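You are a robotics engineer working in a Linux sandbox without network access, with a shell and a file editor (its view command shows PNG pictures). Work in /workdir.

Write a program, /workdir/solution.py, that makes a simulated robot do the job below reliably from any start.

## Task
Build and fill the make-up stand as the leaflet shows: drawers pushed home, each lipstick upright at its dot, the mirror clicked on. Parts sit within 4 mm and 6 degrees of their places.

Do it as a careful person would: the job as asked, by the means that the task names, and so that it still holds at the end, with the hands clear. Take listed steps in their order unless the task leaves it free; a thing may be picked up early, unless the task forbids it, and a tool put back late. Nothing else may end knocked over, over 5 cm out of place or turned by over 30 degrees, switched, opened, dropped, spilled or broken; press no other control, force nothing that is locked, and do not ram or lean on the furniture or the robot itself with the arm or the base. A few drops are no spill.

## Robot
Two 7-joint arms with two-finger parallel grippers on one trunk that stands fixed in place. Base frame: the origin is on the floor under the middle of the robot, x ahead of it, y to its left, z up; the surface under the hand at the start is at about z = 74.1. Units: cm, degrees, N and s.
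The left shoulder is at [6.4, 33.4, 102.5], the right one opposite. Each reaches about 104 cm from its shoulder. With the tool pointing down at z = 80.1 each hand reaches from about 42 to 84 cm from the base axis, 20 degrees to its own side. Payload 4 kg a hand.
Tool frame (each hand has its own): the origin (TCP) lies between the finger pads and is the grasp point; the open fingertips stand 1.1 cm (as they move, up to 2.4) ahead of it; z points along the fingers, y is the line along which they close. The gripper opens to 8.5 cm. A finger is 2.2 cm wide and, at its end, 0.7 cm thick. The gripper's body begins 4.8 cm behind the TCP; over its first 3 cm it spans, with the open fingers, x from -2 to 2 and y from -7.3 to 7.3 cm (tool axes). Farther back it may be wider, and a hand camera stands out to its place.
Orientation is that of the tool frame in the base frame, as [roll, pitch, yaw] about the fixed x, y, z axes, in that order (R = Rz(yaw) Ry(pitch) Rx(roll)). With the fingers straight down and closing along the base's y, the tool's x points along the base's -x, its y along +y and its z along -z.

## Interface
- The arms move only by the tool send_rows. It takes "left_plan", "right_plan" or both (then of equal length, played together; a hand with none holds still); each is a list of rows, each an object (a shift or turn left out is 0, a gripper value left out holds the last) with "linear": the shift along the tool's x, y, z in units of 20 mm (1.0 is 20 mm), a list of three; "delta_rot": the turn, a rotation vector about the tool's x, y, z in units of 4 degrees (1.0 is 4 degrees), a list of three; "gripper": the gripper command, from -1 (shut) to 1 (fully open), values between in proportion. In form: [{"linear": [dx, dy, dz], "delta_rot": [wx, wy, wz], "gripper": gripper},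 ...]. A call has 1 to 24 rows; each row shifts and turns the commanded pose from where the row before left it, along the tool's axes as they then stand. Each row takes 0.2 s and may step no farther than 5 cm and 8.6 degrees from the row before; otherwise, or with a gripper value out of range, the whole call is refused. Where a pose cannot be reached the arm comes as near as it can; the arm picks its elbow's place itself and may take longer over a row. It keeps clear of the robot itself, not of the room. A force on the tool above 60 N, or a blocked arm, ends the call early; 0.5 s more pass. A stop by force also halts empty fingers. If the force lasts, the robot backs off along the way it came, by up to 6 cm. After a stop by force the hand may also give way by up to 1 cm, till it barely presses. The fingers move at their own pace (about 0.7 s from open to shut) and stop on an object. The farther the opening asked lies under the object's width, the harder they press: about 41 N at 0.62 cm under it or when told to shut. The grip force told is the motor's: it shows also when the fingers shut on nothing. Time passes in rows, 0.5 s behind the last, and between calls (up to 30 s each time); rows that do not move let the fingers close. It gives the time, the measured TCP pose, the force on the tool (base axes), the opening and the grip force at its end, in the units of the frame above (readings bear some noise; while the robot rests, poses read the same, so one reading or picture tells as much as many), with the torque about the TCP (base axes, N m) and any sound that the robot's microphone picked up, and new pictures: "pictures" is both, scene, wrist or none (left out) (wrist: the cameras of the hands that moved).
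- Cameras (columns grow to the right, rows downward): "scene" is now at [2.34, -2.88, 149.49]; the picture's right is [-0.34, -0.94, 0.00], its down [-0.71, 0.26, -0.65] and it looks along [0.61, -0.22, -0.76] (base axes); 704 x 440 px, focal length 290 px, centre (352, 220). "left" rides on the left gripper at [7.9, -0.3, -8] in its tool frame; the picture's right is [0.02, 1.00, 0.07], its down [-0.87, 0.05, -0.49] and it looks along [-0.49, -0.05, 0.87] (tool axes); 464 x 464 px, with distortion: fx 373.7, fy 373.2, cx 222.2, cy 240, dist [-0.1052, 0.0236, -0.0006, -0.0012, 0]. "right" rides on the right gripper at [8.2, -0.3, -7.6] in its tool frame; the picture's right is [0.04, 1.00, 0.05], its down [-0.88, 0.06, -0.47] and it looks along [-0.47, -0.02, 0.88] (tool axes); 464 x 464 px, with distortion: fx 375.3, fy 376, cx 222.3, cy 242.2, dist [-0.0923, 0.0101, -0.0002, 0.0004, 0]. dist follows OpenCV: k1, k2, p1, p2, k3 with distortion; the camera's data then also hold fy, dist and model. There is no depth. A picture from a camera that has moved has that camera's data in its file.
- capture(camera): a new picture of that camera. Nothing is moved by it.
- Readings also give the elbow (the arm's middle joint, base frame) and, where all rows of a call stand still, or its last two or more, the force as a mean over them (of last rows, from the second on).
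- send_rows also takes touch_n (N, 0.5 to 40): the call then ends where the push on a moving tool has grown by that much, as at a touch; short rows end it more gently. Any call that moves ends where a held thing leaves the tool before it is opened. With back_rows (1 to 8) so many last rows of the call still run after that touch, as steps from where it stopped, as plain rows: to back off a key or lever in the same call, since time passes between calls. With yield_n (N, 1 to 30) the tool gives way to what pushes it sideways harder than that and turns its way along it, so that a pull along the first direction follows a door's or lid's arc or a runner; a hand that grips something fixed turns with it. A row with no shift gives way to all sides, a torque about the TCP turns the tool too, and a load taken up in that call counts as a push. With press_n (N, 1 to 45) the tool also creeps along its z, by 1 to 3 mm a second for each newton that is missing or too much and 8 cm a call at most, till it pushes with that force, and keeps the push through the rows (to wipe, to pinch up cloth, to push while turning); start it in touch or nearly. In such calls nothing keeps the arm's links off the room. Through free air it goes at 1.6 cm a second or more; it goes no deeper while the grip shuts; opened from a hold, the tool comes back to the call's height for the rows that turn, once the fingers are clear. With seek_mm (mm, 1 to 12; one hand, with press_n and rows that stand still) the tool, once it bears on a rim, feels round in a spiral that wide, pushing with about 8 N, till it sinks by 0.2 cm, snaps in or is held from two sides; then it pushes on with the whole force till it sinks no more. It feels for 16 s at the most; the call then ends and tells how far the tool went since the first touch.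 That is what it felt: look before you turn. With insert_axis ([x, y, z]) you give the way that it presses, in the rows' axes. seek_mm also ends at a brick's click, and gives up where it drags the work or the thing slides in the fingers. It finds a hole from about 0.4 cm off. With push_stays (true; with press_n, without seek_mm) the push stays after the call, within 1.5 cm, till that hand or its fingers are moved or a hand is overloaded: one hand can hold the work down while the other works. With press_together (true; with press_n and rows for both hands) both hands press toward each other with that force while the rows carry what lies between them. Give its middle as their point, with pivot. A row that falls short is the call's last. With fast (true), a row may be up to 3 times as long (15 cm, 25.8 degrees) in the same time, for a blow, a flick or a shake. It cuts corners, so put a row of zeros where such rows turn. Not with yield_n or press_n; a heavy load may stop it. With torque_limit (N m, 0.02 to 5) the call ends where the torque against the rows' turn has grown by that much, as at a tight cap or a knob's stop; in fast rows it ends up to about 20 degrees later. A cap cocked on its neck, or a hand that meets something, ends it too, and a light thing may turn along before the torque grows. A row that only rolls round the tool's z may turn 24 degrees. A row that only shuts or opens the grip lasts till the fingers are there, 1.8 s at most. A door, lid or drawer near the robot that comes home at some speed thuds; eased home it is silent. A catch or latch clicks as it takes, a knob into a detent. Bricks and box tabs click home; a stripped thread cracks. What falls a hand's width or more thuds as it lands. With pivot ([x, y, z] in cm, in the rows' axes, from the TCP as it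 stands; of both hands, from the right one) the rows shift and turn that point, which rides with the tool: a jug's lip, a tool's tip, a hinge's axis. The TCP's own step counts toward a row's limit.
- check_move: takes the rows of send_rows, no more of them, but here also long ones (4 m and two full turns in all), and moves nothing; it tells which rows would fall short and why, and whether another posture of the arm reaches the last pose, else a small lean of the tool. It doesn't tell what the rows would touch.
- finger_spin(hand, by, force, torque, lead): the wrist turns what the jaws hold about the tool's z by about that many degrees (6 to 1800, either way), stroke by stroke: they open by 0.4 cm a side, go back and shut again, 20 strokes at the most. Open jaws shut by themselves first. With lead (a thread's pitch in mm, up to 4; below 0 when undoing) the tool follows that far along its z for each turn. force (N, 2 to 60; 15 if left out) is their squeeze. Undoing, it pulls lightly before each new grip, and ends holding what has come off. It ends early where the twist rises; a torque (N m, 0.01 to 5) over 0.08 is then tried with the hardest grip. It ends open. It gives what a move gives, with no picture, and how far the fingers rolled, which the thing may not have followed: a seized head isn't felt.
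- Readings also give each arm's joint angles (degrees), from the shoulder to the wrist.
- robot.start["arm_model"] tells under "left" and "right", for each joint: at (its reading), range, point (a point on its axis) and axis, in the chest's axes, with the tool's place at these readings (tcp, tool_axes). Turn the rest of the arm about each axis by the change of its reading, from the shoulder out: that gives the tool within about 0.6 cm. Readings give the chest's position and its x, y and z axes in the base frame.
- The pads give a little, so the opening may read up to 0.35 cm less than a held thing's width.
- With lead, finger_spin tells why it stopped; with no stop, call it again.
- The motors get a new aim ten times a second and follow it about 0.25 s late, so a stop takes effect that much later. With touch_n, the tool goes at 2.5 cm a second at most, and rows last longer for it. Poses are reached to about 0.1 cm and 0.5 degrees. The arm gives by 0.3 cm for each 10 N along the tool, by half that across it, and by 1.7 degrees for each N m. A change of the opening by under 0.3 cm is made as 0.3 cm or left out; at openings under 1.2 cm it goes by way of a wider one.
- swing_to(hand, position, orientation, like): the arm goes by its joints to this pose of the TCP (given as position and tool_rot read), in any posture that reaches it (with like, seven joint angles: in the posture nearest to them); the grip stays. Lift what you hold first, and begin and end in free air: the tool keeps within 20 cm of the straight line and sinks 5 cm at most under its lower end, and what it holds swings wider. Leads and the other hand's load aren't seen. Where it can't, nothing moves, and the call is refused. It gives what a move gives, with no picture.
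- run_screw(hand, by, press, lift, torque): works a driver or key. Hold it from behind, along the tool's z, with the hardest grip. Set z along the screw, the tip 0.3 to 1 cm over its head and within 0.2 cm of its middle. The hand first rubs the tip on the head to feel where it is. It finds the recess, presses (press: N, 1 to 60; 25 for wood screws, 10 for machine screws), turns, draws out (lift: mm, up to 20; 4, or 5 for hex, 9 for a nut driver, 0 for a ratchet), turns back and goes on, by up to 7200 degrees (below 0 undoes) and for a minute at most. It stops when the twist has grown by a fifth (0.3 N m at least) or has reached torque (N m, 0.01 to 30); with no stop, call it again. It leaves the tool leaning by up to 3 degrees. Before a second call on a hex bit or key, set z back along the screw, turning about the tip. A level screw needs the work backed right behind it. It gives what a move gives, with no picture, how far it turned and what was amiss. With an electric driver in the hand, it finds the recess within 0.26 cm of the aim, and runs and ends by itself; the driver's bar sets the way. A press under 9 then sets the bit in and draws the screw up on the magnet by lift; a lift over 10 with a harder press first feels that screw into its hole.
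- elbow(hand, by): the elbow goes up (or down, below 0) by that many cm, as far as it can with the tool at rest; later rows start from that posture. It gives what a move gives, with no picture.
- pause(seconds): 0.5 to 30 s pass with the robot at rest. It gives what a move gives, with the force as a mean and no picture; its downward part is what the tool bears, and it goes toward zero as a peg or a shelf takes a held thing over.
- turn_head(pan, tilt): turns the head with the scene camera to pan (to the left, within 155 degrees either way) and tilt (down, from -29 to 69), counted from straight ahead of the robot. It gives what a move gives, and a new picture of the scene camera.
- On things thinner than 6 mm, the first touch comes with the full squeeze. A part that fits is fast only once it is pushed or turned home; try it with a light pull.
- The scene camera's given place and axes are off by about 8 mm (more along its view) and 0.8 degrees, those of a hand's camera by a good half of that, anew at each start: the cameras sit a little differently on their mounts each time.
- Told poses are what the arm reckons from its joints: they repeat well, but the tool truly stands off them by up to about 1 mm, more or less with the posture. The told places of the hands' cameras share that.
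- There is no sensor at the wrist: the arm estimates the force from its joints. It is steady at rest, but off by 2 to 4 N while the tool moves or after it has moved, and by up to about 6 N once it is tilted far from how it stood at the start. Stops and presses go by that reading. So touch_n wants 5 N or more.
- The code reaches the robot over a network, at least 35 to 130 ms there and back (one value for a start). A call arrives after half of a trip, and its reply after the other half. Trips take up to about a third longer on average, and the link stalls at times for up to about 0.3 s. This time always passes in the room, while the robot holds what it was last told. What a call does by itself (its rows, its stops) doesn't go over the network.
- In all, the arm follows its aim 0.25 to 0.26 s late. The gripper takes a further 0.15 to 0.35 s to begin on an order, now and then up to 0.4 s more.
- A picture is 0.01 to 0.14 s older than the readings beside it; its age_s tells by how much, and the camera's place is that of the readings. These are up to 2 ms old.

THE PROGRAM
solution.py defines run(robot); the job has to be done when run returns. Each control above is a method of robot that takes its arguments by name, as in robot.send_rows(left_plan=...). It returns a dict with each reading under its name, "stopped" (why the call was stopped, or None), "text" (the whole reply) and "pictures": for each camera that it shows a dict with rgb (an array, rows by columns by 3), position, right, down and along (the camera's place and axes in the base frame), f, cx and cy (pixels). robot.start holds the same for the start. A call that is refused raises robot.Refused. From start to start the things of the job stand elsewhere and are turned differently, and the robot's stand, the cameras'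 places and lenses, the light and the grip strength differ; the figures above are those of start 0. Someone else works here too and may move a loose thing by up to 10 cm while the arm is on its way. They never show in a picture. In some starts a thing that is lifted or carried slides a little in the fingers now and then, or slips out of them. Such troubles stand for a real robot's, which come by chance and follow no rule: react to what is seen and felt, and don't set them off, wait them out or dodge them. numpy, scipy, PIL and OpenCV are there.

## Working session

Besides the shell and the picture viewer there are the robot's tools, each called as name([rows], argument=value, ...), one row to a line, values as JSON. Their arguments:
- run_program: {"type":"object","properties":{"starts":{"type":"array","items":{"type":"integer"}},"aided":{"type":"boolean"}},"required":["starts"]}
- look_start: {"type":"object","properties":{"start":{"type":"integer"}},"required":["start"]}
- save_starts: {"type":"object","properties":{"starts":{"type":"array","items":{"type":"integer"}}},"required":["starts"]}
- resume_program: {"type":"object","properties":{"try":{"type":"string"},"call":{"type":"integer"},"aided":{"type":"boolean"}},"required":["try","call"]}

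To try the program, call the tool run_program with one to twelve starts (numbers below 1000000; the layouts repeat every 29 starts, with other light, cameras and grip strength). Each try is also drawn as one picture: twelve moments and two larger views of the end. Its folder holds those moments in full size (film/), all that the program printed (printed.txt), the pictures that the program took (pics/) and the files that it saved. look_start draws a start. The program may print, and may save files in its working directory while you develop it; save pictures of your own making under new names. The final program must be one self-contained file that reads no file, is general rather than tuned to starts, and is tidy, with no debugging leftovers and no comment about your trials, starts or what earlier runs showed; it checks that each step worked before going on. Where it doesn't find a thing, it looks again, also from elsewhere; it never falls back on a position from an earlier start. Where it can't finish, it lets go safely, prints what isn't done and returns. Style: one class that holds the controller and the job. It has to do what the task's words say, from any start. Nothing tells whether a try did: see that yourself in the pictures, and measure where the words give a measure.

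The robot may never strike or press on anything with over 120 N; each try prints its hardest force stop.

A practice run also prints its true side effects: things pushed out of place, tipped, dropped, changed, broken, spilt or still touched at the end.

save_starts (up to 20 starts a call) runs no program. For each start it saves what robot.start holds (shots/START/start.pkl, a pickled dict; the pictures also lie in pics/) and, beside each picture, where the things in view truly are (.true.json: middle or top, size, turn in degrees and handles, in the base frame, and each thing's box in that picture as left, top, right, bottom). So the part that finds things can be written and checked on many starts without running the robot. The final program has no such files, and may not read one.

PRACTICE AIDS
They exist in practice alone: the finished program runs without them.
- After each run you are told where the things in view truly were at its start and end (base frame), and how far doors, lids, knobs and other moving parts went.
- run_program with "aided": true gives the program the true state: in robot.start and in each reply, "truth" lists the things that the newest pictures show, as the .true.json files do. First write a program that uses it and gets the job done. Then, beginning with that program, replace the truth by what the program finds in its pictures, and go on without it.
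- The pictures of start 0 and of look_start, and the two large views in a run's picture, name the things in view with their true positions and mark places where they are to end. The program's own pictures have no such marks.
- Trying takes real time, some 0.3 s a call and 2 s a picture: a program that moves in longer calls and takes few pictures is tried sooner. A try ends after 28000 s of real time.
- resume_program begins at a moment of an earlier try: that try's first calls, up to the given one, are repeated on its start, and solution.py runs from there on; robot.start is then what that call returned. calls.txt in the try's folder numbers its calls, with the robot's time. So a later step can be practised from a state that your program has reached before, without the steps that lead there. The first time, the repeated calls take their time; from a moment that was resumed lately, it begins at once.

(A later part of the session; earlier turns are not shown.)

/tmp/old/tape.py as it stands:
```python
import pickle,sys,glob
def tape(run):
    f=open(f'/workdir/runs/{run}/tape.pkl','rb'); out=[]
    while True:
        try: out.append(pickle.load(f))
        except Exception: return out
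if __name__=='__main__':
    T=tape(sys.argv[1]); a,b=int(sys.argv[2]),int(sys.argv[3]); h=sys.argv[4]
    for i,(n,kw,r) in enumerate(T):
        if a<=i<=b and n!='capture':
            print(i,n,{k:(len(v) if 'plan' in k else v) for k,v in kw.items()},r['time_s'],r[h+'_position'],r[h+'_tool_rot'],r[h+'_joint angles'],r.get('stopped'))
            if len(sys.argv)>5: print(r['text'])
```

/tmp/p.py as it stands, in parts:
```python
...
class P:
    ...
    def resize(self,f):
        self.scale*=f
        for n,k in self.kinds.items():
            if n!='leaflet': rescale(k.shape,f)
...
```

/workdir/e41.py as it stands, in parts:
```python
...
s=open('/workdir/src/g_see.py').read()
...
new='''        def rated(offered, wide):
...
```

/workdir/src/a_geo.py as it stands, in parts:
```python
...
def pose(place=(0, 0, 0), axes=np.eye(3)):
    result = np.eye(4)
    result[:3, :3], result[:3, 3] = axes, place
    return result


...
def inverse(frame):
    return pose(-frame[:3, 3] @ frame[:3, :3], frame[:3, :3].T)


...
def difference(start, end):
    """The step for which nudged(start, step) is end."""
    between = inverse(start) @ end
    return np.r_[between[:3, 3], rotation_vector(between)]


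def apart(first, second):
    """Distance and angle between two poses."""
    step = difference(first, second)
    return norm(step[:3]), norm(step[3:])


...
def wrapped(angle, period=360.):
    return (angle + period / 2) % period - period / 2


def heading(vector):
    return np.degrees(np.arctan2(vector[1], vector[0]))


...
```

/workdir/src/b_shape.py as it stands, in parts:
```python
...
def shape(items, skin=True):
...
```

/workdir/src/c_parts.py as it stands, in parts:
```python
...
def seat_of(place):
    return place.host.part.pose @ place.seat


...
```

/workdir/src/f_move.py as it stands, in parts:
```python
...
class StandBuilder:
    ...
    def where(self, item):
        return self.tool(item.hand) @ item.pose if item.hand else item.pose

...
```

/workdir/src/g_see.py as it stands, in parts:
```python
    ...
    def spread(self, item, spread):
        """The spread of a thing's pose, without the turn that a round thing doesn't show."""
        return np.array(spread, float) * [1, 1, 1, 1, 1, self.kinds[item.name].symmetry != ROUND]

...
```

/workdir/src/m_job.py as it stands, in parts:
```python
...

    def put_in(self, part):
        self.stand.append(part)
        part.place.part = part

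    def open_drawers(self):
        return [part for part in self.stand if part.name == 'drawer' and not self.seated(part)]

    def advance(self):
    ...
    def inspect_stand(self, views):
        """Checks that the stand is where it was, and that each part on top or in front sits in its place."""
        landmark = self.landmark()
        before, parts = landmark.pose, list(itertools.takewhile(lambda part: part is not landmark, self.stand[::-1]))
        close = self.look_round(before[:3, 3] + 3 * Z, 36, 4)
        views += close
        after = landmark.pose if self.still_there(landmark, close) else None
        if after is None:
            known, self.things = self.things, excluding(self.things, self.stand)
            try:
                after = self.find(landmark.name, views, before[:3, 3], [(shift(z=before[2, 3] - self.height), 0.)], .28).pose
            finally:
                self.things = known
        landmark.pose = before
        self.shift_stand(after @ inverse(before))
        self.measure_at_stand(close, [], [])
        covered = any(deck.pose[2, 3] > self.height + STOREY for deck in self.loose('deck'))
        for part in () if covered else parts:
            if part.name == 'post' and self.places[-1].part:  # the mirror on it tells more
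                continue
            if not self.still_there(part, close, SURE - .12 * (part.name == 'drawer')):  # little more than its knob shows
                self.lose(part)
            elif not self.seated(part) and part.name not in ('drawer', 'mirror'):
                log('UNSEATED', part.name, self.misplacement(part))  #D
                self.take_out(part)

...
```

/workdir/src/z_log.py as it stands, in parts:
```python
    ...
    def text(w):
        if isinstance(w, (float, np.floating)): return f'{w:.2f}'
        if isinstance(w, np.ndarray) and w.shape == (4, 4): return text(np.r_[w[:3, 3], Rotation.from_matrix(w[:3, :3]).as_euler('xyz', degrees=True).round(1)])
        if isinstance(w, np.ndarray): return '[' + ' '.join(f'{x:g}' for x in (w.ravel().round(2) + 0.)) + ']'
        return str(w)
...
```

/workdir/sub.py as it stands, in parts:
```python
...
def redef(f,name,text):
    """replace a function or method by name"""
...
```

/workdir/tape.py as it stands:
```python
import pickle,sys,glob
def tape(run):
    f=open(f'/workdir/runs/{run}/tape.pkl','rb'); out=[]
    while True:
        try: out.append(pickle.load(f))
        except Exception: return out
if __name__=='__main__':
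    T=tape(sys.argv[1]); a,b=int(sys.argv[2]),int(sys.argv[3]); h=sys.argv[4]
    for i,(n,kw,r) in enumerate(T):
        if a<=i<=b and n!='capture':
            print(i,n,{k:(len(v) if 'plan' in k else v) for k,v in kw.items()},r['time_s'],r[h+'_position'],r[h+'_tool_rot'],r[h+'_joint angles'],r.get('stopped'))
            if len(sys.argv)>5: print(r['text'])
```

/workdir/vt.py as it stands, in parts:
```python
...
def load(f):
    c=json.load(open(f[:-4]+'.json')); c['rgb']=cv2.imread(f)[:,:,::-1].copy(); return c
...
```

```bash
cd /workdir && cat src/z_log.py; cat build.py; cat mis.sh lg.sh; ls; tail -90 runs/083_start245/calls.txt | cut -c1-150
```

```text
# ---------------------------------------------------------------- development only
import pickle, time, os, traceback
np.set_printoptions(precision=2, suppress=True, linewidth=200)
LOG = Record(file=None, t0=time.time(), calls=0, shots=0, talk=False)


def log(*words):
    def text(w):
        if isinstance(w, (float, np.floating)): return f'{w:.2f}'
        if isinstance(w, np.ndarray) and w.shape == (4, 4): return text(np.r_[w[:3, 3], Rotation.from_matrix(w[:3, :3]).as_euler('xyz', degrees=True).round(1)])
        if isinstance(w, np.ndarray): return '[' + ' '.join(f'{x:g}' for x in (w.ravel().round(2) + 0.)) + ']'
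        return str(w)
    print(f'{LOG.calls} {time.time() - LOG.t0:.0f}s', *map(text, words), file=LOG.file, flush=True)


def log_play(self, paths, opening, options):
    if LOG.file:
        for h in paths:
            t = self.tool(h)
            log('   .', h[0], len(paths[h]), t[:3, 3], 'err', t[:3, 3] - self.aims[h][:3, 3], apart(t, self.aims[h])[1], 'F', np.array(self.state[h + '_wrist_force']),
                'open', self.opening(h), options or '', (self.state['stopped'] or '').replace('; the commanded pose is now the measured one', '').replace('the force on the tool changed by as much as was asked', 'touch'), *[l for l in self.state['text'].split('\n') if 'sound' in l or 'heard' in l or 'click' in l or 'thud' in l])


def log_survey(self, views):
    if LOG.file:
        pickle.dump({k: v for k, v in self.__dict__.items() if k not in ('robot', 'troubles')}, open('world.pkl', 'wb'))


def log_plan(plan, part, tag='plan'):
    if LOG.file or LOG.talk:
        log(tag, part.name, *([w for h in (plan.take, plan.put) for w in (h.hand, h.grip.point, h.grip.lean, h.cost, h.opening)] + ['meet', plan.meeting and plan.meeting.offered, 'cost', plan.cost] if plan else [None]))


def log_point(self, *words):
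    if LOG.file:
        pickle.dump({k: v for k, v in self.__dict__.items() if k not in ('robot', 'troubles')}, open(f'state_{LOG.calls}.pkl', 'wb')); log('POINT', *words)


def log_drop(self, part):
    wanted = eval(open('/workdir/drops.txt').read()).get(os.getcwd().split('_start')[-1], {})
    key = part.name.split()[-1] if 'lipstick' in part.name else part.name.split()[0]
    if key in wanted and key not in self.__dict__.setdefault('dropped', []) and part.place:
        self.dropped.append(key); hand = part.hand; rise, side, tilt = wanted[key]
        way = unit((self.base.pose[:3, 3] - self.aims[hand][:3, 3]) * [1, 1, 0])
        if isinstance(side, tuple):
            goals = [self.aims[hand] @ turn(X, t) for t in (tilt, -tilt)]
            goals = [pose(apply(self.base.pose, (*side, rise)) - apply(g @ part.pose, part.shape.centre)) @ g for a in range(0, 360, 30) for g0 in goals for g in [turn(Z, a) @ g0]]
            along = np.array([abs((g @ part.pose)[:3, np.argmax(part.shape.high - part.shape.low)] @ self.base.pose[:3, 1]) for g in goals])
            goal = goals[np.argmin(self.strain(hand, np.array(goals)) + 30 * along)]
            while self.room(hand, goal, self.obstacles()) < .7: goal = shift(z=.3) @ goal
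            self.travel(hand, goal)
        else: self.move(hand, shift(z=rise) @ self.aims[hand], pose(side * way + rise * Z) @ self.aims[hand] @ turn(X, tilt))
        self.set_opening(hand, self.opening(hand) + 1.5); self.set_opening(hand, 0); log('DROPPED', part.name, self.where(part))


def overlay(view, all_seen, k=2):
    im = cv2.resize((255 * (view.rgb[:, :, ::-1] / 255) ** .8).astype(np.uint8), None, fx=k, fy=k, interpolation=cv2.INTER_CUBIC)
    for s in all_seen:
        if s.view is view:
            match(s, 1.)
            for p, o, w in zip(s.pixels, s.offsets, s.strength):
                cv2.circle(im, tuple(np.rint(((p + .5) * k - .5) * 8).astype(int).tolist()), 9, (0, 255, 0) if abs(o) < 1.2 and w > .4 else (0, 0, 255), -1, cv2.LINE_AA, 3)
    return im


def log_fit(self, tag, views, items):
    if LOG.file and views:
        os.makedirs('fits', exist_ok=True)
        seen = sightings(views, items, self.things)
        cv2.imwrite(f'fit_{LOG.calls:04d}_{tag}.jpg', np.hstack([overlay(v, seen) for v in views]), [1, 88])
        light = [Record(**{**v.__dict__, 'smooth': None, 'tones': None, 'rgb': cv2.imencode('.png', v.rgb)[1], 'hands': [(h.hand, 2 * abs(h.shape.points[:, 1]).min()) for h in v.hands]}) for v in views]
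        every = self.things + excluding(items, self.things)
        with open('fits.pkl', 'ab') as f:
            pickle.dump(dict(call=LOG.calls, tag=tag, views=light, scale=self.scale, height=self.height, items=[[t is i for t in every].index(True) for i in items],
                             things=[(t.name, t.pose, t.hand, t.sunk) for t in every]), f)


class Recorder:
    def __init__(self, robot):
        self.robot, self.start, self.Refused = robot, robot.start, robot.Refused
        self.file = open('tape.pkl', 'wb'); self.keep('start', {}, robot.start)

    def keep(self, name, kw, reply):
        reply = dict(reply, pictures={k: dict(p, rgb=cv2.imencode('.png', p['rgb'])[1]) for k, p in (reply.get('pictures') or {}).items()})
        pickle.dump((name, kw, reply), self.file); self.file.flush()

    def __getattr__(self, name):
        def call(**kw):
            reply = getattr(self.robot, name)(**kw); LOG.calls += 1; self.keep(name, kw, reply)
            return reply
        return call
import glob,sys,re
src=''.join(open(f).read() for f in sorted(glob.glob('/workdir/src/[a-y]_*.py')) if 't_mot' not in f)
if 'final' in sys.argv:
    src=''.join(l for l in src.splitlines(True) if not l.rstrip().endswith('#D'))+'\n\ndef run(robot):\n    StandBuilder(robot).run()\n'
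else:
    entry=(sys.argv[1:] or ['run'])[0]
    src+=open('/workdir/src/z_log.py').read()+(open('/workdir/extra.py').read() if entry!='run' else '')+f'''

def run(robot):
    LOG.file = open('log.txt', 'w'); LOG.t0 = time.time()
    if robot.start.get('time_s', 1) > 0:
        builder = StandBuilder.__new__(StandBuilder); path = min(open('/workdir/resume.txt').read().split(), key=lambda f: abs(pickle.load(open(f, 'rb'))['state']['time_s'] - robot.start['time_s']))
        builder.__dict__.update(pickle.load(open(path, 'rb')), robot=Recorder(robot), troubles=(RuntimeError, LookupError, ValueError, robot.Refused)); log('resumed', path)
        LOG.calls = int(path.split('_')[-1][:-4]) if 'state_' in path else 0
    else:
        builder = StandBuilder(Recorder(robot))
    try:
        builder.{entry}()
    except Exception:
        log(traceback.format_exc()); print(traceback.format_exc()[-120:])
    print('calls', LOG.calls, 'real', round(time.time() - LOG.t0))
'''
open('/workdir/solution.py','w').write(src); compile(src,'solution.py','exec'); print(len(src.splitlines()),'lines')
#!/bin/bash
# usage: mis.sh run [before] [after]
W=${W:-190} ./lg.sh $1 0 99999 | awk '!($2=="still" && $(NF-7)>.55)' | grep -v 'POINT' | grep -B${2:-3} -A${3:-3} 'MISHAP' | sed 's/work>advance>//; s/carry_out>//'
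#!/bin/bash
# usage: lg.sh run from to [all]
f=/workdir/runs/$1/log.txt
awk -v a=$2 -v b=$3 '($1>=a && $1<=b) || /^[A-Z][a-zA-Z]*Error/' $f | if [ -z "$4" ]; then grep -v '   \. \|look_at\|s plan '; else cat; fi | cut -d' ' -f1,3- | cut -c1-${W:-170}
amp.txt
ba.py
ba2.py
ba3.py
ba4.py
build.py
col.py
dev.py
dims.py
drops.txt
dry.py
dry_041.txt
dry_041b.txt
e1.py
e10.py
e11.py
e12.py
e13.py
e14.py
e15.py
e16.py
e17.py
e18.py
e19.py
e2.py
e20.py
e21.py
e22.py
e23.py
e24.py
e25.py
e26.py
e27.py
e28.py
e29.py
e3.py
e30.py
e31.py
e32.py
e33.py
e34.py
e35.py
e36.py
e37.py
e38.py
e39.py
e4.py
e40.py
e5.py
e6.py
e7.py
e8.py
e9.py
endm.py
exp.txt
extra.py
final_076.py
final_080.py
fs.py
hue.py
jt.py
lg.sh
lib0.py
mis.sh
mont.py
p0.py
pics
resume.txt
rows.py
runs
shots
sol_before.py
solution.py
src
src_040
src_041
src_045
src_050
src_057
src_062
src_064
src_068
src_069
src_074
src_076
src_079
src_080
start0
stats.py
sub.py
t1.py
t2.py
t_alarm.py
t_align.py
t_area.py
t_b.py
t_bp.py
t_c.py
t_col2.py
t_col3.py
t_col4.py
t_col5.py
t_deck.py
t_dk.py
t_dk2.py
t_dk9.py
t_dr.py
t_ease.py
t_edge.py
t_edge2.py
t_edge3.py
t_edge4.py
t_find.py
t_first.py
t_flat.py
t_g.py
t_hand.py
t_hole.py
t_lay.py
t_leaf.py
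t_lip.py
t_nudge.py
t_path.py
t_perch.py
t_post.py
t_post2.py
t_post3.py
t_post4.py
t_post5.py
t_post6.py
t_post7.py
t_post8.py
t_post9.py
t_postcol.py
t_pull.py
t_rule.py
t_rule2.py
t_sag.py
t_slide.py
t_slide1.py
t_swing.py
t_tmp.py
t_unused.py
t_w.py
t_way.py
t_why.py
tape.py
tr.py
v
vt.py
w
738 1262.8 s send_rows
739 1265.0 s send_rows
740 1265.2 s capture
741 1266.6 s send_rows
742 1266.8 s check_move
743 1269.0 s send_rows
744 1270.8 s send_rows
745 1272.8 s elbow
746 1272.9 s capture
747 1275.0 s send_rows
748 1277.5 s send_rows
749 1278.9 s send_rows
750 1284.3 s send_rows
751 1289.7 s send_rows
752 1292.7 s send_rows
753 1294.2 s check_move
754 1296.8 s send_rows
755 1299.5 s send_rows
756 1301.9 s send_rows
757 1302.0 s check_move
758 1304.8 s send_rows
759 1307.2 s send_rows
760 1309.5 s send_rows
761 1311.3 s elbow
762 1311.4 s capture
763 1311.7 s check_move
764 1314.0 s send_rows
765 1315.8 s send_rows
766 1315.9 s capture
767 1318.6 s send_rows
768 1319.6 s send_rows
769 1320.6 s send_rows
770 1321.7 s send_rows
771 1325.5 s send_rows
772 1326.7 s send_rows
773 1328.7 s send_rows
774 1328.8 s capture
775 1329.2 s capture
776 1331.2 s send_rows
777 1331.3 s check_move
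778 1333.7 s send_rows
779 1335.8 s send_rows
780 1335.9 s capture
781 1338.5 s send_rows
782 1341.0 s send_rows
783 1342.6 s send_rows
784 1344.6 s send_rows
785 1345.3 s check_move
786 1348.2 s send_rows
787 1350.8 s send_rows
788 1350.9 s check_move
789 1353.1 s send_rows
790 1355.9 s send_rows
791 1356.0 s capture
792 1356.3 s check_move
793 1358.7 s send_rows
794 1360.9 s send_rows
795 1362.7 s send_rows
796 1362.9 s capture
797 1365.7 s send_rows
798 1366.7 s send_rows
799 1367.8 s send_rows
800 1368.9 s send_rows
801 1371.3 s send_rows
802 1372.5 s send_rows
803 1373.7 s send_rows
804 1374.9 s send_rows
805 1377.2 s send_rows
806 1379.2 s send_rows
807 1379.3 s capture
808 1379.5 s capture
809 1380.0 s check_move
810 1382.5 s send_rows
811 1384.1 s send_rows
812 1384.2 s capture
813 1384.4 s check_move
814 1386.7 s send_rows
815 1389.2 s send_rows
816 1389.3 s capture
817 1389.5 s capture
818 1389.7 s check_move
819 1392.9 s send_rows
820 1395.8 s send_rows
821 1395.9 s capture
822 1397.1 s check_move
823 1399.3 s send_rows
824 1401.1 s send_rows
825 1401.2 s check_move
826 1404.0 s send_rows
827 1406.2 s send_rows
```

```bash
cd /workdir && ls runs | tail -45 | tr '\n' ' '; ls runs/081_start*/ | head -30; ls runs/083_start245/pics | grep png | tail -22 | tr '\n' ' '; cat dev.py; cat sub.py
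```

```text
076_start211 076_start212 076_start213 076_start214 076_start215 077_start216 077_start217 077_start218 077_start219 077_start220 077_start221 077_start222 077_start223 079_start207 079_start212 079_start217 079_start220 079_start223 079_start224 079_start225 079_start226 080_start217 080_start225 080_start227 080_start228 080_start229 080_start230 080_start231 080_start232 081_start217 081_start228 081_start233 081_start234 082_start235 082_start236 082_start237 082_start238 082_start239 082_start240 083_start241 083_start242 083_start243 083_start244 083_start245 083_start246 runs/081_start217/:
calls.txt
film
film.png
fit_0057_upright.jpg
fit_0075_upright.jpg
fit_0082_upright.jpg
fit_0086_upright.jpg
fit_0094_upright.jpg
fit_0107_upright.jpg
fit_0115_upright.jpg
fit_0132_upright.jpg
fit_0139_upright.jpg
fit_0143_upright.jpg
fit_0148_upright.jpg
fit_0160_upright.jpg
fit_0165_upright.jpg
fit_0169_upright.jpg
fit_0174_back.jpg
fit_0183_back.jpg
fit_0188_back.jpg
fit_0192_back.jpg
fit_0198_deck.jpg
fit_0213_deck.jpg
fit_0226_deck.jpg
fit_0232_deck.jpg
fit_0241_deck.jpg
fit_0247_deck.jpg
fit_0256_deck.jpg
fit_0265_deck.jpg
758_left.png 766_right.png 767_left.png 772_right.png 782_right.png 786_left.png 794_right.png 798_left.png 804_right.png 821_right.png 825_left.png 833_right.png 834_left.png 839_left.png 850_left.png 855_right.png 867_left.png 868_right.png 872_left.png 876_left.png 877_left.png 881_right.png import glob,pickle,time,sys
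for _f in sorted(glob.glob('/workdir/src/[a-e]_*.py')): exec(compile(open(_f).read(),_f,'exec'))
open('/tmp/cls.py','w').write(''.join(open(f).read() for f in sorted(glob.glob('/workdir/src/[f-m]_*.py'))))
for _f in ('/tmp/cls.py','/workdir/src/z_log.py'): exec(compile(open(_f).read(),_f,'exec'))
def wire(im,view,body,F,k=1,col=(0,255,255)):
    C=camera_of(view)
    for P in apply(F,body.corners):
        if apply(inverse(C),P)[:,2].min()>1: cv2.polylines(im,[cv2.convexHull((project(view,C,P)*k).astype(np.int32))],True,col,1,cv2.LINE_AA)
def sheet(ims,cols,f='/workdir/v/a.jpg'):
    ims=list(ims)
    while len(ims)%cols: ims.append(0*ims[0])
    cv2.imwrite(f,np.vstack([np.hstack(ims[i:i+cols]) for i in range(0,len(ims),cols)]),[1,92])
def ray(v,u):
    K=np.array([[v.focal[0],0,v.centre[0]],[0,v.focal[1],v.centre[1]],[0,0,1]])
    x=cv2.undistortPoints(np.array([[u]],float),K,np.array(v.lens,float))[0,0];C=camera_of(v);return C[:3,3],unit(C[:3,:3]@np.r_[x,1])
def plan_map(p,extra=()):
    im=cv2.cvtColor(np.uint8(p.table*110),8)
    def put(P,col):
        c=np.clip(np.rint((P[:,:2]-GRID_ORIGIN)/CELL).astype(int),0,np.array(GRID_CELLS)-1); im[c[:,0],c[:,1]]=col
    put(p.holders,(0,0,255))
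    for t in p.things: put(apply(p.where(t),t.shape.skin),{'post':(0,255,0),'mirror':(255,0,255)}.get(t.name,(0,255,255)))
    for P,col in extra: put(P,col)
    return im[::-1,::-1].copy()
from tape import tape
class Replay:
    """plays back a recorded run; raises EOFError where the calls differ"""
    class Refused(Exception): pass
    def __init__(self,run):
        self.T=tape(run); self.i=0; self.start=self.dec(self.T[0][2])
    def dec(self,r): return dict(r,pictures={k:dict(p,rgb=cv2.imdecode(p['rgb'],1)) for k,p in r['pictures'].items()})
    def __getattr__(self,name):
        def call(**kw):
            self.i+=1; LOG.calls=self.i
            if self.i>=len(self.T) or self.T[self.i][0]!=name: raise EOFError((self.i,name))
            return self.dec(self.T[self.i][2])
        return call
def tape_views(p,run,upto=9999):
    """all views of a run, made for builder p"""
    R=Replay(run); out=[]; keep=p.state,p.robot; p.robot=R
    for i,(n,kw,r) in enumerate(R.T[:upto+1]):
        if n=='capture': R.i=i-1; v=p.picture(kw['camera']); v.call=i; out.append(v)
        else: p.state=r
    p.state,p.robot=keep; return out
def world(run):
    R=Replay(run); p=StandBuilder(R); p.__dict__.update(pickle.load(open(glob.glob(f'/workdir/runs/{run}*/world.pkl')[0],'rb'))); return p
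def old_world(i):
    import vt
    D=vt.survey(i,'010' if i in (9,25) else '011'); p=StandBuilder(Record(start=D[0])); p.__dict__.update(pickle.load(open(f'/workdir/w/{i}.pkl','rb'))); V=[]
    for s in D[1:]:
        p.state=s; p.robot.capture=lambda camera: p.state; V+=[p.picture(h) for h in SIDES]
    return p,V
def crops(p,V,t,centre=None,half=None,n=8,size=200,draw=True):
    """zoomed crops of a thing in the views that show it"""
    c=apply(placed(t,V[0]),t.shape.centre if centre is None else centre); half=half or t.shape.radius*1.1; out=[]
    for v in sorted(V,key=lambda v:norm(v.told[:3,3]-c)):
        if t.hand: c=apply(placed(t,v),t.shape.centre if centre is None else centre)
        C=camera_of(v,t)
        if inside(v,project(v,C,c)) and visible(v,c[None],[])[0] or t.hand:
            u=project(v,C,c); r=half*v.focal[0]/norm(C[:3,3]-c); k=size/2/r
            M=np.array([[k,0,size/2-k*u[0]],[0,k,size/2-k*u[1]]]); im=cv2.warpAffine(np.uint8(255*(v.rgb[:,:,::-1]/255)**.8),M,(size,size),flags=cv2.INTER_CUBIC)
            for s in sightings([v],[t],p.things) if draw else ():
                match(s,1.)
                for q,o,w in zip(s.pixels,s.offsets,s.strength): cv2.circle(im,tuple(np.rint((M@np.r_[q,1])*8).astype(int).tolist()),8,(0,255,0) if abs(o)<1.2 and w>.4 else (0,0,255),-1,cv2.LINE_AA,3)
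            out.append(im)
    return (out+[np.zeros((size,size,3),np.uint8)]*n)[:n]
def offline(i,run):
    p=StandBuilder(Replay(run)); p.__dict__.update(pickle.load(open(f'/workdir/w/{i}.pkl','rb'))); return p,tape_views(p,run,60)
def ready(f):
    """a builder from a saved world, with the present kinds, as after the survey"""
    d=pickle.load(open(f,'rb')); p=StandBuilder.__new__(StandBuilder); p.__dict__.update(d); s=p.scale; p.kinds=all_kinds(); p.scale=1.; p.resize(s)
    p.things=[t for t in p.things if t]
    for t in p.things: t.shape=p.kinds[t.name].shape
    p.holders=p.holders[KDTree([item.pose[:2, 3] for item in p.things if p.kinds[item.name].stance[2, 3]]).query(p.holders[:,:2])[0] < 6]
    p.stand=[]; p.pushes=[]; p.awkward=[]; p.way=p.plan=None; p.lost=[]; p.heard=''; p.dots_read=False
    for t in p.things: t.stays=False; t.place=None
    if 'margins' not in d:
        patch=cv2.fillConvexPoly(0*p.table,cv2.convexHull(np.int32(cells_of(p.obstacles(p.loose('leaflet')))).T[:,::-1].copy()),1); p.margins=CELL*cv2.distanceTransform(patch|p.table&cv2.dilate(patch,np.ones((70,70))),cv2.DIST_L2,3)
    p.size_grips(); p.stand=[p.base]; p.places=[]; p.lay_out_places(); p.settled=False; return p
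def draw_plan(p,way=(),k=3.2):
    im=np.zeros((int(75*k),int(150*k),3),np.uint8); px=lambda P:np.int32(np.c_[(80-P[:,1])*k,(105-P[:,0])*k])
    for u in px(GRID_ORIGIN+CELL*np.argwhere(p.margins>0)): cv2.circle(im,tuple(u.tolist()),1,(60,60,60),-1)
    for t,P in p.floor_plan():
        for u in px(P): cv2.circle(im,tuple(u.tolist()),1,(0,0,255) if not t else (255,150,255) if p.movable(t) else (0,200,200),-1)
    for F,col in zip([p.base.pose]+list(way[-1:]),((255,255,255),(0,255,0))):
        for A in (FOOTPRINT,FORECOURT): cv2.polylines(im,[px(apply(F,np.array([(A[0,i],A[1,j],0) for i,j in ((0,0),(0,1),(1,1),(1,0))])*p.scale))],True,col,2 if A is FOOTPRINT else 1)
    for h in SIDES: cv2.circle(im,tuple(px(shoulder(h)[None])[0].tolist()),int(70*k),(255,120,0))
    return im
def load_fits(run):
    out=[]
    with open(glob.glob(f'/workdir/runs/{run.rstrip("/")}/fits.pkl')[0],'rb') as f:
        while True:
            try: out.append(pickle.load(f))
            except EOFError: return out
_K={}
def revive(d):
    """(builder-like record, views, items) of a saved fit, with the present shapes"""
    if d['scale'] not in _K:
        _K[d['scale']]=all_kinds()
        for n,k in _K[d['scale']].items(): rescale(k.shape,1 if n=='leaflet' else d['scale'])
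    p=StandBuilder.__new__(StandBuilder); p.kinds=_K[d['scale']]; p.scale=d['scale']; p.height=d['height']; p.things=[]
    for n,F,h,s in d['things']: t=thing(n,p.kinds[n].shape,F,h); t.sunk=s; p.things.append(t)
    V=[]
    for v in d['views']:
        v=Record(**vars(v)); v.rgb=cv2.imdecode(v.rgb,1); v.smooth=cv2.GaussianBlur(v.rgb.astype(np.float32),(0,0),.7); v.hands=[thing('hand',hand_shape(round(o,2)),pose(),h) for h,o in v.hands]; V.append(v)
    return p,V,[p.things[i] for i in d['items']]
def fit_at(run,call): return revive([d for d in load_fits(run) if d['call']==call][0])
def sub(f,a,b,n=1):
    f='/workdir/'+f if '.' in f else __import__('glob').glob(f'/workdir/src/{f}_*.py')[0]
    s=open(f).read(); assert s.count(a)==n or (n==0 and a in s),(f,s.count(a),a); open(f,'w').write(s.replace(a,b))
def redef(f,name,text):
    """replace a function or method by name"""
    import re,glob
    f=glob.glob(f'/workdir/src/{f}_*.py')[0]; L=open(f).read().split('\n')
    i=[k for k,l in enumerate(L) if re.match(r'( {4})?def '+name+r'\(',l)]; assert len(i)==1,(name,i); i=i[0]
    ind=len(L[i])-len(L[i].lstrip()); j=i+1
    while j<len(L) and (not L[j].strip() or len(L[j])-len(L[j].lstrip())>ind): j+=1
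    while not L[j-1].strip(): j-=1
    new=text.strip('\n').split('\n') if text.strip() else []
    if not new:
        while j<len(L) and not L[j].strip(): j+=1
    open(f,'w').write('\n'.join(L[:i]+new+L[j:]))
```

```bash
cd /workdir && cat src/h_hold.py src/i_plan.py 2>/dev/null | head -260
```

```text
    # ------------------------------------------------------------ measuring

    def measure(self, views, items, spreads, riders=()):
        """Fits things to close views, as the first view's arm reckons, and returns the support of each.
        The riders are fixed to the last thing, and help to place it if it is the base.
        As the arms may disagree widely, it is also tried to line up the views on the stand first."""
        def edges_of(item, among=views):
            set_poses(riders, [carrier.pose @ seat for seat in seats])
            helpers = sightings(among, riders if item is self.base else (), self.things)
            return sightings(among, [item], self.things) + [riding(seen, item) for seen in helpers]

        carrier, trials = items[-1], []
        seats = [inverse(carrier.pose) @ rider.pose for rider in riders]
        free = [(item, self.spread(item, spread), item.pose) for item, spread in zip(items, spreads)]
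        errors = [(view.error, ARM_ERROR, pose()) for view in views[1:]]
        records = [record for record, _, _ in free + errors] + list(riders)
        before = [record.pose for record in records]
        for lined_up in (False, True) if errors and carrier is self.landmark() else (False,):
            set_poses(records, before)
            if lined_up:
                search(edges_of(carrier, views[:1]), carrier, spreads[-1])
                for view in views[1:]:
                    search(edges_of(carrier, [view]), view.error, 2 * ARM_ERROR, camera_leverage)
            for item, spread, _ in free:
                search(edges_of(item), item, spread)
            for tolerances in ((3, 2, 1.5)[lined_up:], (1.2, 1, .8, .8)):
                adjust(sum(map(edges_of, items), []), free + errors, tolerances)
            shares = [support(edges_of(item))[0] for item in items]
            trials.append((sum(shares) - .02 * lined_up, shares, [record.pose for record in records]))
        _, shares, after = max(trials, key=first_of)
        set_poses(records, after)
        log('measure', *[w for (i, _, p), s in zip(free, shares) for w in (i.name, s, difference(p, i.pose))], *[difference(pose(), v.error.pose) for v in views[1:]])  #D
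        log_fit(self, items[0].name.split()[0], views, items)  #D
        return shares

    def best_guess(self, views, item, guesses, spread):
        """Puts a thing at the guess that the views bear out best. The first has the benefit of the doubt, and a held thing
        cannot gain by slipping out of sight."""
        trials, others, expected = [], excluding(self.things, [item]), 1.
        for guess in guesses:
            item.pose = guess
            if not trials or not self.overlaps(item, others):
                result = fit(item, views, self.spread(item, spread), others)
                expected += result.amount * bool(item.hand and not trials)
                weight = result.amount / (result.amount + 8) * min(result.amount / expected, 1) ** .5
                trials.append((result.support * weight + .04 * (not trials), item.pose))
        item.pose = max(trials, key=first_of)[1]

    def landmark(self):
        """The part by which the whole stand is placed: the deck once it is on, else the base."""
        return [part for part in self.stand if part.name in ('base', 'deck')][-1]

    def measure_at_stand(self, views, items, spreads, doubt=1):
        """Measures things together with the stand, and returns the support of each."""
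        landmark, before = self.landmark(), [part.pose for part in self.stand + items]
        riders, spread = excluding(self.stand, items + [landmark]), [.2 * doubt, .2 * doubt, .05, .1, .1, .8 * doubt]
        *shares, share = self.measure(views, items + [landmark], spreads + [spread], riders)
        if share < SURE - .05:
            set_poses(self.stand + items, before)
            raise RuntimeError('the stand is not where it was')
        for panel in riders if landmark is self.base and self.plan and not self.plan.failures else ():
            result = fit(Record(**vars(panel)), views, [.05, .05, .05, 1, 1, .5], excluding(self.things, [panel]))
            if result.support < .33 and result.amount > 20:
                raise RuntimeError(f'the {panel.name} may have left its slot')
        return shares

    def shift_stand(self, change):
        for part in self.stand:
            part.pose = change @ part.pose

    def both_views(self, hand, part, up_to=(99, 99, 99)):
        """A picture of a part, up to these limits, by the hand that works on it, and one from the side by the other hand."""
        tool = self.tool(hand)
        points = apply(self.where(part), spread_out(part.shape.skin[(part.shape.skin < up_to).all(1)], 60))
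        own_ray = unit(points.mean(0) - (tool @ self.mounts[hand].told)[:3, 3])
        across = (self.where(part) if part.name == 'drawer' else tool)[:3, 1]

        def dislike(rays):
            return 14 * (1 - abs(rays @ across)) + 20 * (rays @ own_ray) ** 2

        views = [self.picture(hand)] + self.look_at(points, 20 + part.shape.radius, dislike, [OTHER[hand]])
        if not self.held(hand) and support(sightings(views, [part], self.things))[1] < 4 * part.shape.radius:
            log('SECOND LOOK', support(sightings(views, [part], self.things))[1])  #D
            views += self.look_at(points, 20 + part.shape.radius, lambda rays: 0, [hand])
        return views

    # ------------------------------------------------------------ planning grips

    def size_grips(self):
        """Gives each grip its tool pose in the part's frame, and keeps those in which only the pads touch the part."""
        for kind in self.kinds.values():
            sized = []
            for grip in kind.grips:
                width = grip.width * self.scale
                frame = pose(grip.point * self.scale) @ grip.axes @ shift(z=grip.reach - fingertip(width))
                points = apply(inverse(frame), kind.shape.skin)
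                beyond = (abs(points[:, 1]) > width / 2 + .06) | (points[:, 2] < -4.2)
                if gap_to(hand_shape(round(width, 1)), pose(), points[beyond], 1) > .25:
                    sized.append(Record(**{**vars(grip), 'width': width, 'frame': frame}))
            kind.grips = sized
        for grip in PUSHES:
            frame = pose(grip.point * self.scale) @ grip.axes @ shift(z=1 - fingertip(0))
            for _ in range(6):
                frame = shift(y=gap_to(hand_shape(0.), frame, self.kinds['drawer'].shape.skin, 9)) @ frame
            self.pushes.append(Record(frame=frame, cost=grip.cost + .002 * grip.lean ** 2))

    def hold_costs(self, hand, tools):
        tilts = np.degrees(np.arccos(np.clip(-tools[:, 2, 2], -1, 1)))
        near = (tilts < 72) & (norm(wrists(tools) - shoulder(hand), axis=1) < UPPER_ARM + FOREARM)
        costs = np.full(len(tools), np.inf)
        if near.any():
            costs[near] = self.strain(hand, tools[near]) + .002 * tilts[near] ** 2
        return costs

    def holds(self, part, hand, places, grip):
        """The ways for a hand to reach a part with one grip at any of the places, the cheapest first."""
        turns = self.kinds[part.name].turns
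        poses = (np.reshape(places, (-1, 1, 4, 4)) @ turns).reshape(-1, 4, 4)
        costs = self.hold_costs(hand, poses @ grip.frame) + grip.cost / 2
        return [Record(hand=hand, grip=grip, pose=poses[i], place=i // len(turns), turned=turns[i % len(turns)], cost=costs[i])
                for i in np.argsort(costs) if costs[i] < np.inf]

    def present_holds(self, part, places):
        """The ways to bring a held part to any of the places, as it now lies in the fingers."""
        return self.holds(part, part.hand, places, Record(**{**vars(part.grip), 'frame': inverse(part.pose), 'cost': 0}))

    def fit_hand(self, part, frame, grip, points, rises=(0, 2.5, 5)):
        """What it costs to have the hand on a part at a pose, and the opening to come and go with."""
        tool = frame @ grip.frame
        shut = self.clearance(hand_shape(round(grip.width, 1)), [shift(z=rise) @ tool for rise in rises], points, 1.5)
        best = -1., None
        for play in (1.2, .7, .35, .27, .17) if shut > .08 else ():
            opening = round(min(grip.width + 2 * play, WIDE_OPEN), 1)
            body, way_in = hand_shape(opening), [tool @ shift(z=-back) for back in (0, 1.5, 3.5, STAND_OFF)]
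            around = self.clearance(body, way_in, points, 1.5)
            own = max(self.clearance(body, way_in, apply(frame, part.shape.skin), play), .1 * bool(part.hand))
            best = max(best, (min(around, shut, 1.3 * own), opening))
            if around > play and own > play / 2:
                break
        return (2.5 / best[0] - 1.6 if best[0] > .08 else np.inf), best[1]

    def best_hold(self, part, holds, points, limit=np.inf, extra=lambda hold: 0.):
        """The cheapest of the holds for which there is room, if it costs less than the limit."""
        best = None
        for hold in holds:
            if hold.cost >= limit:
                break
            hold.cost += extra(hold)
            if hold.cost < limit:
                squeeze, hold.opening = self.fit_hand(part, hold.pose, hold.grip, points)
                hold.cost += squeeze
            if hold.cost < limit:
                best, limit = hold, hold.cost
        return best

    def plan_carry(self, part, places, extra=lambda hold: 0., limit=np.inf):
        """The best way for one hand to take a part to one of the places, or None; extra adds to the cost of the last hold."""
        points, best = self.obstacles([part]), None
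        pairs = [(self.holds(part, hand, [part.pose], grip), self.holds(part, hand, places, grip))
                 for hand in SIDES for grip in self.kinds[part.name].grips]
        for takes, puts in sorted(filter(all, pairs), key=lambda pair: pair[0][0].cost + pair[1][0].cost):
            take = self.best_hold(part, takes, points, limit - puts[0].cost)
            put = take and self.best_hold(part, puts, points, limit - take.cost, extra)
            if put:
                limit = take.cost + put.cost
                best = Record(part=part, take=take, put=put, meeting=None, cost=limit, failures=0)
        log_plan(best, part)  #D
        return best

    def plan_handover(self, part, places, extra=lambda hold: 0., limit=np.inf):
        """The best way to take a part with one hand and put it in one of the places with the other, or None."""
        kind, points, best = self.kinds[part.name], self.obstacles([part]), None
        takes, puts = ([hold for hand in SIDES for grip in kind.grips
                        for hold in [self.best_hold(part, self.holds(part, hand, poses, grip), points, limit - HANDOVER, more)]
                        if hold] for poses, more in (([part.pose], lambda hold: 0.), (places, extra)))
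        pairs = [(take, put) for take in takes for put in puts if take.hand != put.hand]
        for take, put in sorted(pairs, key=lambda pair: pair[0].cost + pair[1].cost):
            cost = take.cost + put.cost + HANDOVER
            for turned in kind.turns[::max(kind.symmetry // 4, 1)] if cost + 6 < limit else ():
                meeting = self.plan_meeting(part, take, put, turned, points)
                if meeting and cost + meeting.cost < limit:
                    limit = cost + meeting.cost
                    best = Record(part=part, take=take, put=put, meeting=meeting, cost=limit, failures=0)
        log_plan(best, part)  #D
        return best

    def plan_meeting(self, part, take, put, turned, points):
        """Where in the air two hands can both hold a part, as the hold of the second; None if they are in each other's way."""
        frames = {take.hand: take.grip.frame, put.hand: turned @ put.grip.frame}
        left, right = (apply(frames[hand], [(0, 0, 1), (0, 0, -6), (0, 0, -16)]) for hand in SIDES)
        if (norm(left - right, axis=1) < [2.4, 5.5, 11.5]).any():
            return None
        giver = np.vstack([apply(frames[take.hand], hand_shape(round(take.grip.width + play, 1), True).skin) for play in (0, 1.2)])
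        opening = round(min(put.grip.width + 1.4, WIDE_OPEN), 1)
        gap = min(gap_to(hand_shape(opening), frames[put.hand] @ shift(z=-back), giver, 2.5) for back in (0, 3, STAND_OFF))
        if gap < .8:
            return None
        level = aligning(left[2] - right[2], Y)
        ahead = apply(level, (left + right)[0] - (left + right)[2])
        level = turn(Y, heading([-ahead[2], ahead[0]])) @ level @ pose(-(left + right)[0] / 2)
        choices = np.array(list(itertools.product((56, 48, 64), (0, -14, 14), (20, 28, 36),
                                                  (0, -25, 25), (0, -25, -50), (0, -30, 30))))
        poses = np.array([shift(x, y, self.height + z) @ turn(Z, yaw) @ turn(Y, pitch) @ turn(X, roll)
                          for x, y, z, roll, pitch, yaw in choices]) @ level
        costs = (sum(self.strain(hand, poses @ frames[hand], 12) for hand in SIDES)
                 + abs(choices - choices[0]) @ [0, .1, .3, .03, .03, .03])
        for index in np.argsort(costs)[:np.isfinite(costs).sum()]:
            bodies = [(part.shape, poses[index])] + [(hand_shape(WIDE_OPEN), poses[index] @ frames[hand]) for hand in SIDES]
            if all(self.clearance(body, [frame], points, 4) > 3.9 for body, frame in bodies):
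                return Record(hand=put.hand, grip=put.grip, offered=poses[index], turned=turned, opening=opening,
                              cost=costs[index] / 2 + 8 / gap - 3.2)
        return None
```

```bash
cd /workdir && cat > t_myaw.py <<'E'
from dev import *
import os
n=0;bad=[]
for d in sorted(glob.glob('runs/0[4-9]*_start*')):
    fs=sorted(glob.glob(d+'/state_*.pkl'),key=lambda f:int(f.split('_')[-1][:-4]))
    if not fs: continue
    try: s=pickle.load(open(fs[-1],'rb'))
    except Exception as e: continue
    P={p.name:p for p in s['stand']}
    if 'mirror' not in P: continue
    y=lambda n:heading((inverse(P['deck'].pose)@P[n].pose)[:2,0])
    n+=1
    print(d[5:],'post %.1f mirror %.1f'%(y('post'),y('mirror')),'<<<' if abs(wrapped(y('mirror'),180))>6 else '')
print(n)
E
python t_myaw.py | tail -120
python - <<'E'
from PIL import Image,ImageDraw
import glob,re
M=Image.new('RGB',(400*4,800))
for r,d in enumerate(['runs/083_start241','runs/083_start245']):
    fs=sorted([f for f in glob.glob('/workdir/'+d+'/pics/*.png') if 'scene' not in f],key=lambda f:int(re.findall(r'/(\d+)_[a-z]+\.png',f)[0]))[-8:-4]
    for c,f in enumerate(fs):
        im=Image.open(f).resize((400,400)); ImageDraw.Draw(im).text((4,4),d[5:]+' '+f.split('/')[-1],fill='yellow'); M.paste(im,(400*c,400*r))
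M.save('/workdir/v/mir_a.png')
E
```

```text
041_start42 post 179.8 mirror 0.1 
041_start45 post -0.9 mirror -1.1 
041_start46 post 179.2 mirror 179.4 
041_start47 post -179.5 mirror 0.7 
041_start49 post 179.5 mirror 179.4 
041_start55 post -177.7 mirror -177.4 
045_start56 post -1.1 mirror -1.1 
045_start57 post 179.9 mirror -0.0 
048_start62 post -0.1 mirror -179.7 
050_start100 post -179.4 mirror 1.1 
050_start101 post -178.8 mirror 1.0 
050_start102 post 179.1 mirror 179.2 
050_start103 post -1.0 mirror -1.6 
050_start104 post -179.5 mirror 0.7 
050_start105 post -179.0 mirror -179.7 
050_start107 post 179.7 mirror -0.1 
051_start106 post -178.8 mirror -178.7 
051_start108 post 90.0 mirror -90.2 <<<
051_start109 post -0.1 mirror -0.4 
051_start111 post 179.6 mirror -0.9 
051_start112 post 178.7 mirror 178.3 
051_start113 post -179.4 mirror 1.3 
051_start114 post -0.6 mirror -0.8 
053_start115 post 179.1 mirror 178.4 
053_start116 post 0.0 mirror 0.3 
053_start117 post -179.4 mirror -179.4 
053_start118 post -178.5 mirror -178.8 
053_start120 post -2.1 mirror 178.0 
053_start121 post 179.4 mirror 179.8 
057_start123 post -1.6 mirror 178.1 
057_start124 post -1.0 mirror 178.9 
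057_start125 post 89.0 mirror 89.2 <<<
057_start126 post -178.7 mirror -178.1 
057_start127 post 179.2 mirror 179.2 
057_start128 post -1.7 mirror -1.7 
057_start129 post 179.7 mirror -0.7 
058_start137 post 89.6 mirror 90.0 <<<
058_start140 post -179.2 mirror 1.6 
058_start143 post -1.4 mirror -1.3 
058_start146 post 0.1 mirror 0.3 
058_start150 post 179.3 mirror 179.1 
058_start153 post 178.7 mirror 178.5 
060_start130 post 179.4 mirror 178.8 
060_start131 post -0.7 mirror -1.3 
060_start132 post -0.5 mirror -1.2 
060_start133 post -0.7 mirror -0.9 
060_start141 post 179.6 mirror 179.7 
060_start142 post -179.6 mirror 1.0 
060_start154 post -179.1 mirror -179.3 
060_start179 post -179.9 mirror 179.9 
061_start134 post -178.8 mirror 1.7 
061_start135 post -179.0 mirror -178.9 
061_start136 post 178.9 mirror 179.2 
061_start138 post -1.0 mirror -0.7 
061_start139 post 0.1 mirror -0.3 
061_start145 post -0.5 mirror -0.3 
061_start147 post 1.0 mirror 0.8 
062_start144 post 179.8 mirror 179.0 
062_start148 post 179.1 mirror 178.5 
062_start149 post 179.9 mirror 179.6 
062_start151 post -0.8 mirror 178.4 
062_start152 post -178.5 mirror 179.6 
062_start156 post -179.7 mirror -179.6 
062_start157 post -0.2 mirror -0.3 
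064_start152 post 0.2 mirror -179.9 
064_start157 post -179.2 mirror -179.0 
064_start158 post 179.2 mirror -0.5 
064_start159 post -0.4 mirror 0.1 
064_start160 post 179.4 mirror 179.8 
064_start161 post -0.0 mirror 0.0 
064_start162 post -0.6 mirror -179.7 
064_start166 post 178.5 mirror -1.6 
065_start161 post 89.4 mirror -90.2 <<<
065_start163 post -179.1 mirror -179.8 
065_start164 post -1.3 mirror -1.0 
065_start165 post -179.3 mirror 1.1 
065_start167 post -0.5 mirror -0.1 
065_start168 post -179.3 mirror -179.3 
065_start169 post 178.7 mirror 178.9 
068_start170 post -179.7 mirror -179.9 
068_start172 post 179.5 mirror -0.5 
068_start173 post 179.9 mirror -179.6 
068_start174 post -178.7 mirror -178.7 
068_start175 post -0.9 mirror -0.7 
068_start176 post -0.1 mirror -0.3 
068_start177 post 178.9 mirror 178.9 
069_start183 post 177.7 mirror 177.9 
069_start188 post 179.6 mirror 179.8 
069_start194 post 179.3 mirror 179.3 
069_start199 post 179.6 mirror 179.4 
069_start200 post 179.0 mirror -1.1 
069_start208 post 178.9 mirror 178.9 
073_start178 post 179.9 mirror 179.8 
073_start180 post -179.9 mirror 179.8 
073_start181 post -0.2 mirror -179.7 
073_start182 post -179.6 mirror 0.2 
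073_start185 post -179.0 mirror -178.5 
073_start186 post -0.8 mirror -0.5 
073_start195 post 178.2 mirror -1.7 
074_start184 post 179.4 mirror 179.2 
074_start187 post 88.7 mirror 89.6 <<<
074_start189 post 177.6 mirror 177.5 
074_start190 post -0.3 mirror -0.3 
074_start191 post -0.8 mirror -0.5 
074_start192 post -178.3 mirror -178.1 
074_start193 post 178.8 mirror 179.0 
074_start196 post 0.5 mirror 0.8 
075_start197 post -179.4 mirror -179.8 
075_start198 post 0.0 mirror 0.6 
075_start201 post 179.9 mirror -0.8 
075_start202 post 179.4 mirror 178.5 
075_start203 post 179.2 mirror -0.6 
075_start204 post -0.6 mirror -0.4 
075_start205 post -179.1 mirror -179.4 
075_start206 post -178.2 mirror -177.8 
081_start217 post 179.5 mirror -0.1 
081_start228 post 179.5 mirror -179.7 
081_start233 post -179.0 mirror -178.9 
081_start234 post -178.2 mirror -177.9 
127
```

View /workdir/v/mir_a.png

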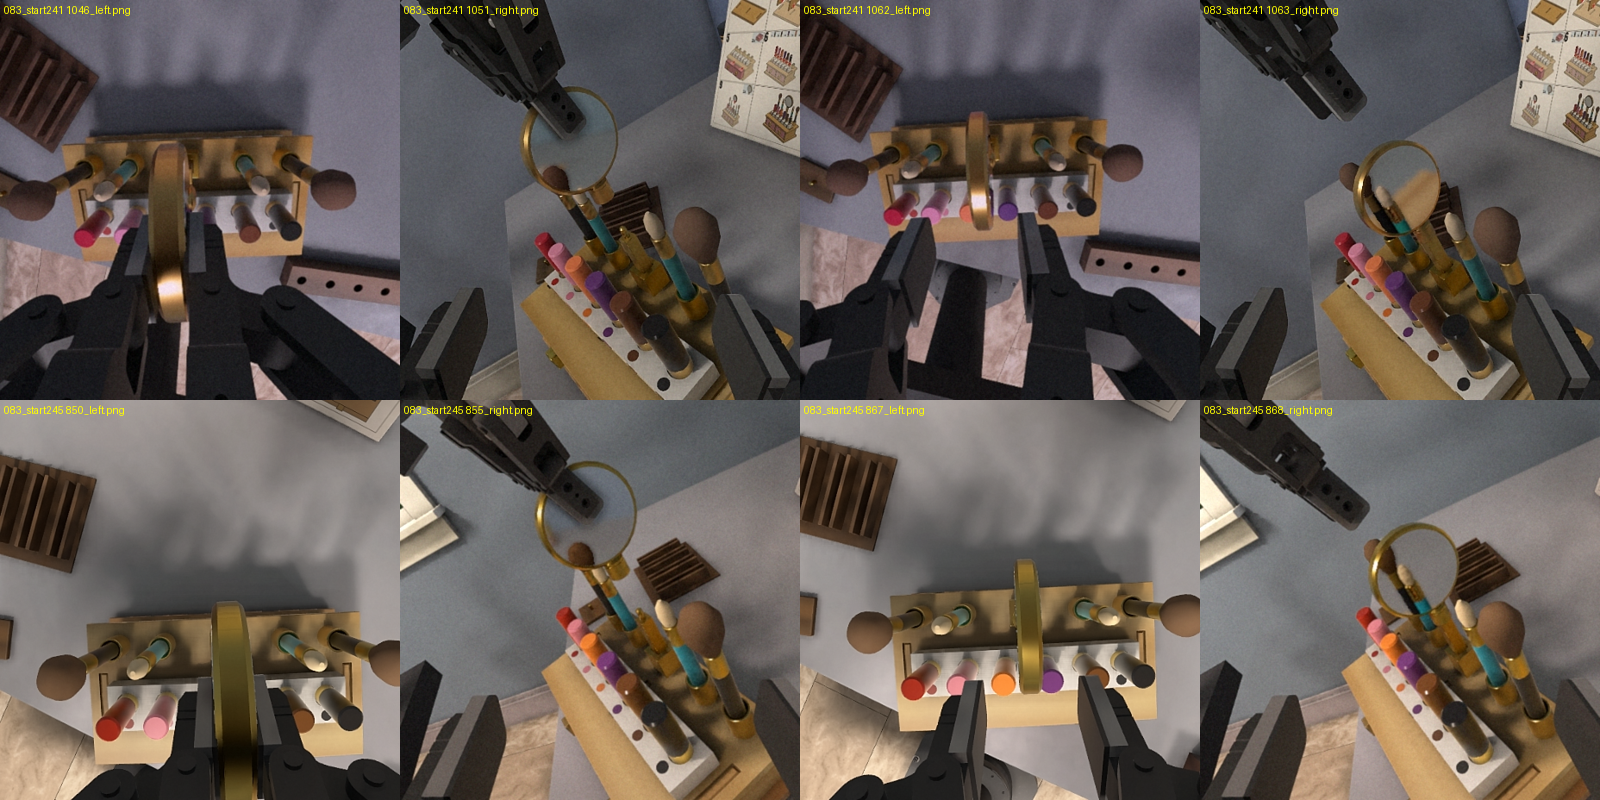

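```bash
cd /workdir && cat > e43.py <<'E'
from sub import *
redef('j','misplacement','''
    def facing_front(self, part):
        """Of the poses in which a part looks as it does now, the one that is turned most like its seat."""
        return min(self.where(part) @ self.kinds[part.name].turns, key=lambda frame: apart(frame, seat_of(part.place))[1])

    def misplacement(self, part):
        """The step from where a part's middle belongs to where it is."""
        middle = pose(part.shape.centre)
        return self.spread(part, difference(seat_of(part.place) @ middle, self.facing_front(part) @ middle))
''')
redef('m','put_in','''
    def put_in(self, part):
        """Notes that a part is in its place. Its frame is made to face the front, since what it carries is set by that."""
        part.pose = self.facing_front(part)
        self.stand.append(part)
        part.place.part = part
''')
E
python e43.py && grep -n "def apart" -A8 src/a_geo.py && grep -n "def where" -A4 src/*.py && grep -n "def spread(" -A8 src/*.py && grep -n "put_in\|\.turned" src/[f-m]*.py | cut -c1-170 && python build.py
```

```text
57:def apart(first, second):
58-    """Distance and angle between two poses."""
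59-    step = difference(first, second)
60-    return norm(step[:3]), norm(step[3:])
61-
62-
63-def levelled(frame, z):
64-    return shift(frame[0, 3], frame[1, 3], z) @ turn(Z, heading(frame[:, 0]))
65-
src/f_move.py:61:    def where(self, item):
src/f_move.py-62-        return self.tool(item.hand) @ item.pose if item.hand else item.pose
src/f_move.py-63-
src/f_move.py-64-    def play(self, paths, opening=None, **options):
src/f_move.py-65-        """Leads hands through lists of poses; tells whether they were stopped as the options ask."""
src/g_see.py:89:    def spread(self, item, spread):
src/g_see.py-90-        """The spread of a thing's pose, without the turn that a round thing doesn't show."""
src/g_see.py-91-        return np.array(spread, float) * [1, 1, 1, 1, 1, self.kinds[item.name].symmetry != ROUND]
src/g_see.py-92-
src/g_see.py-93-    def overlaps(self, item, others):
src/g_see.py-94-        """Whether a thing would reach into one of the others, or lie in the leaflet's plane like a picture in it."""
src/g_see.py-95-        points = apply(self.where(item), item.shape.skin - .15 * item.shape.normals)
src/g_see.py-96-        for other in others:
src/g_see.py-97-            depth, share = (.8, .4) if other.name == 'leaflet' else (-.1, .08)
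src/j_put.py:16:        goal, upward = self.where(part) @ hold.turned @ hold.grip.frame, abs(self.where(part)[2, :3])
src/j_put.py:38:        part.pose = part.pose @ hold.turned
src/j_put.py:161:            goal = seat_of(part.place) @ put.turned @ inverse(part.pose)
src/j_put.py:179:            end = seat_of(part.place) @ put.turned
src/k_room.py:283:            self.put_in(part)
src/m_job.py:113:        return self.put_in(part)
src/m_job.py:115:    def put_in(self, part):
src/m_job.py:266:                self.put_in(item)
2701 lines
```

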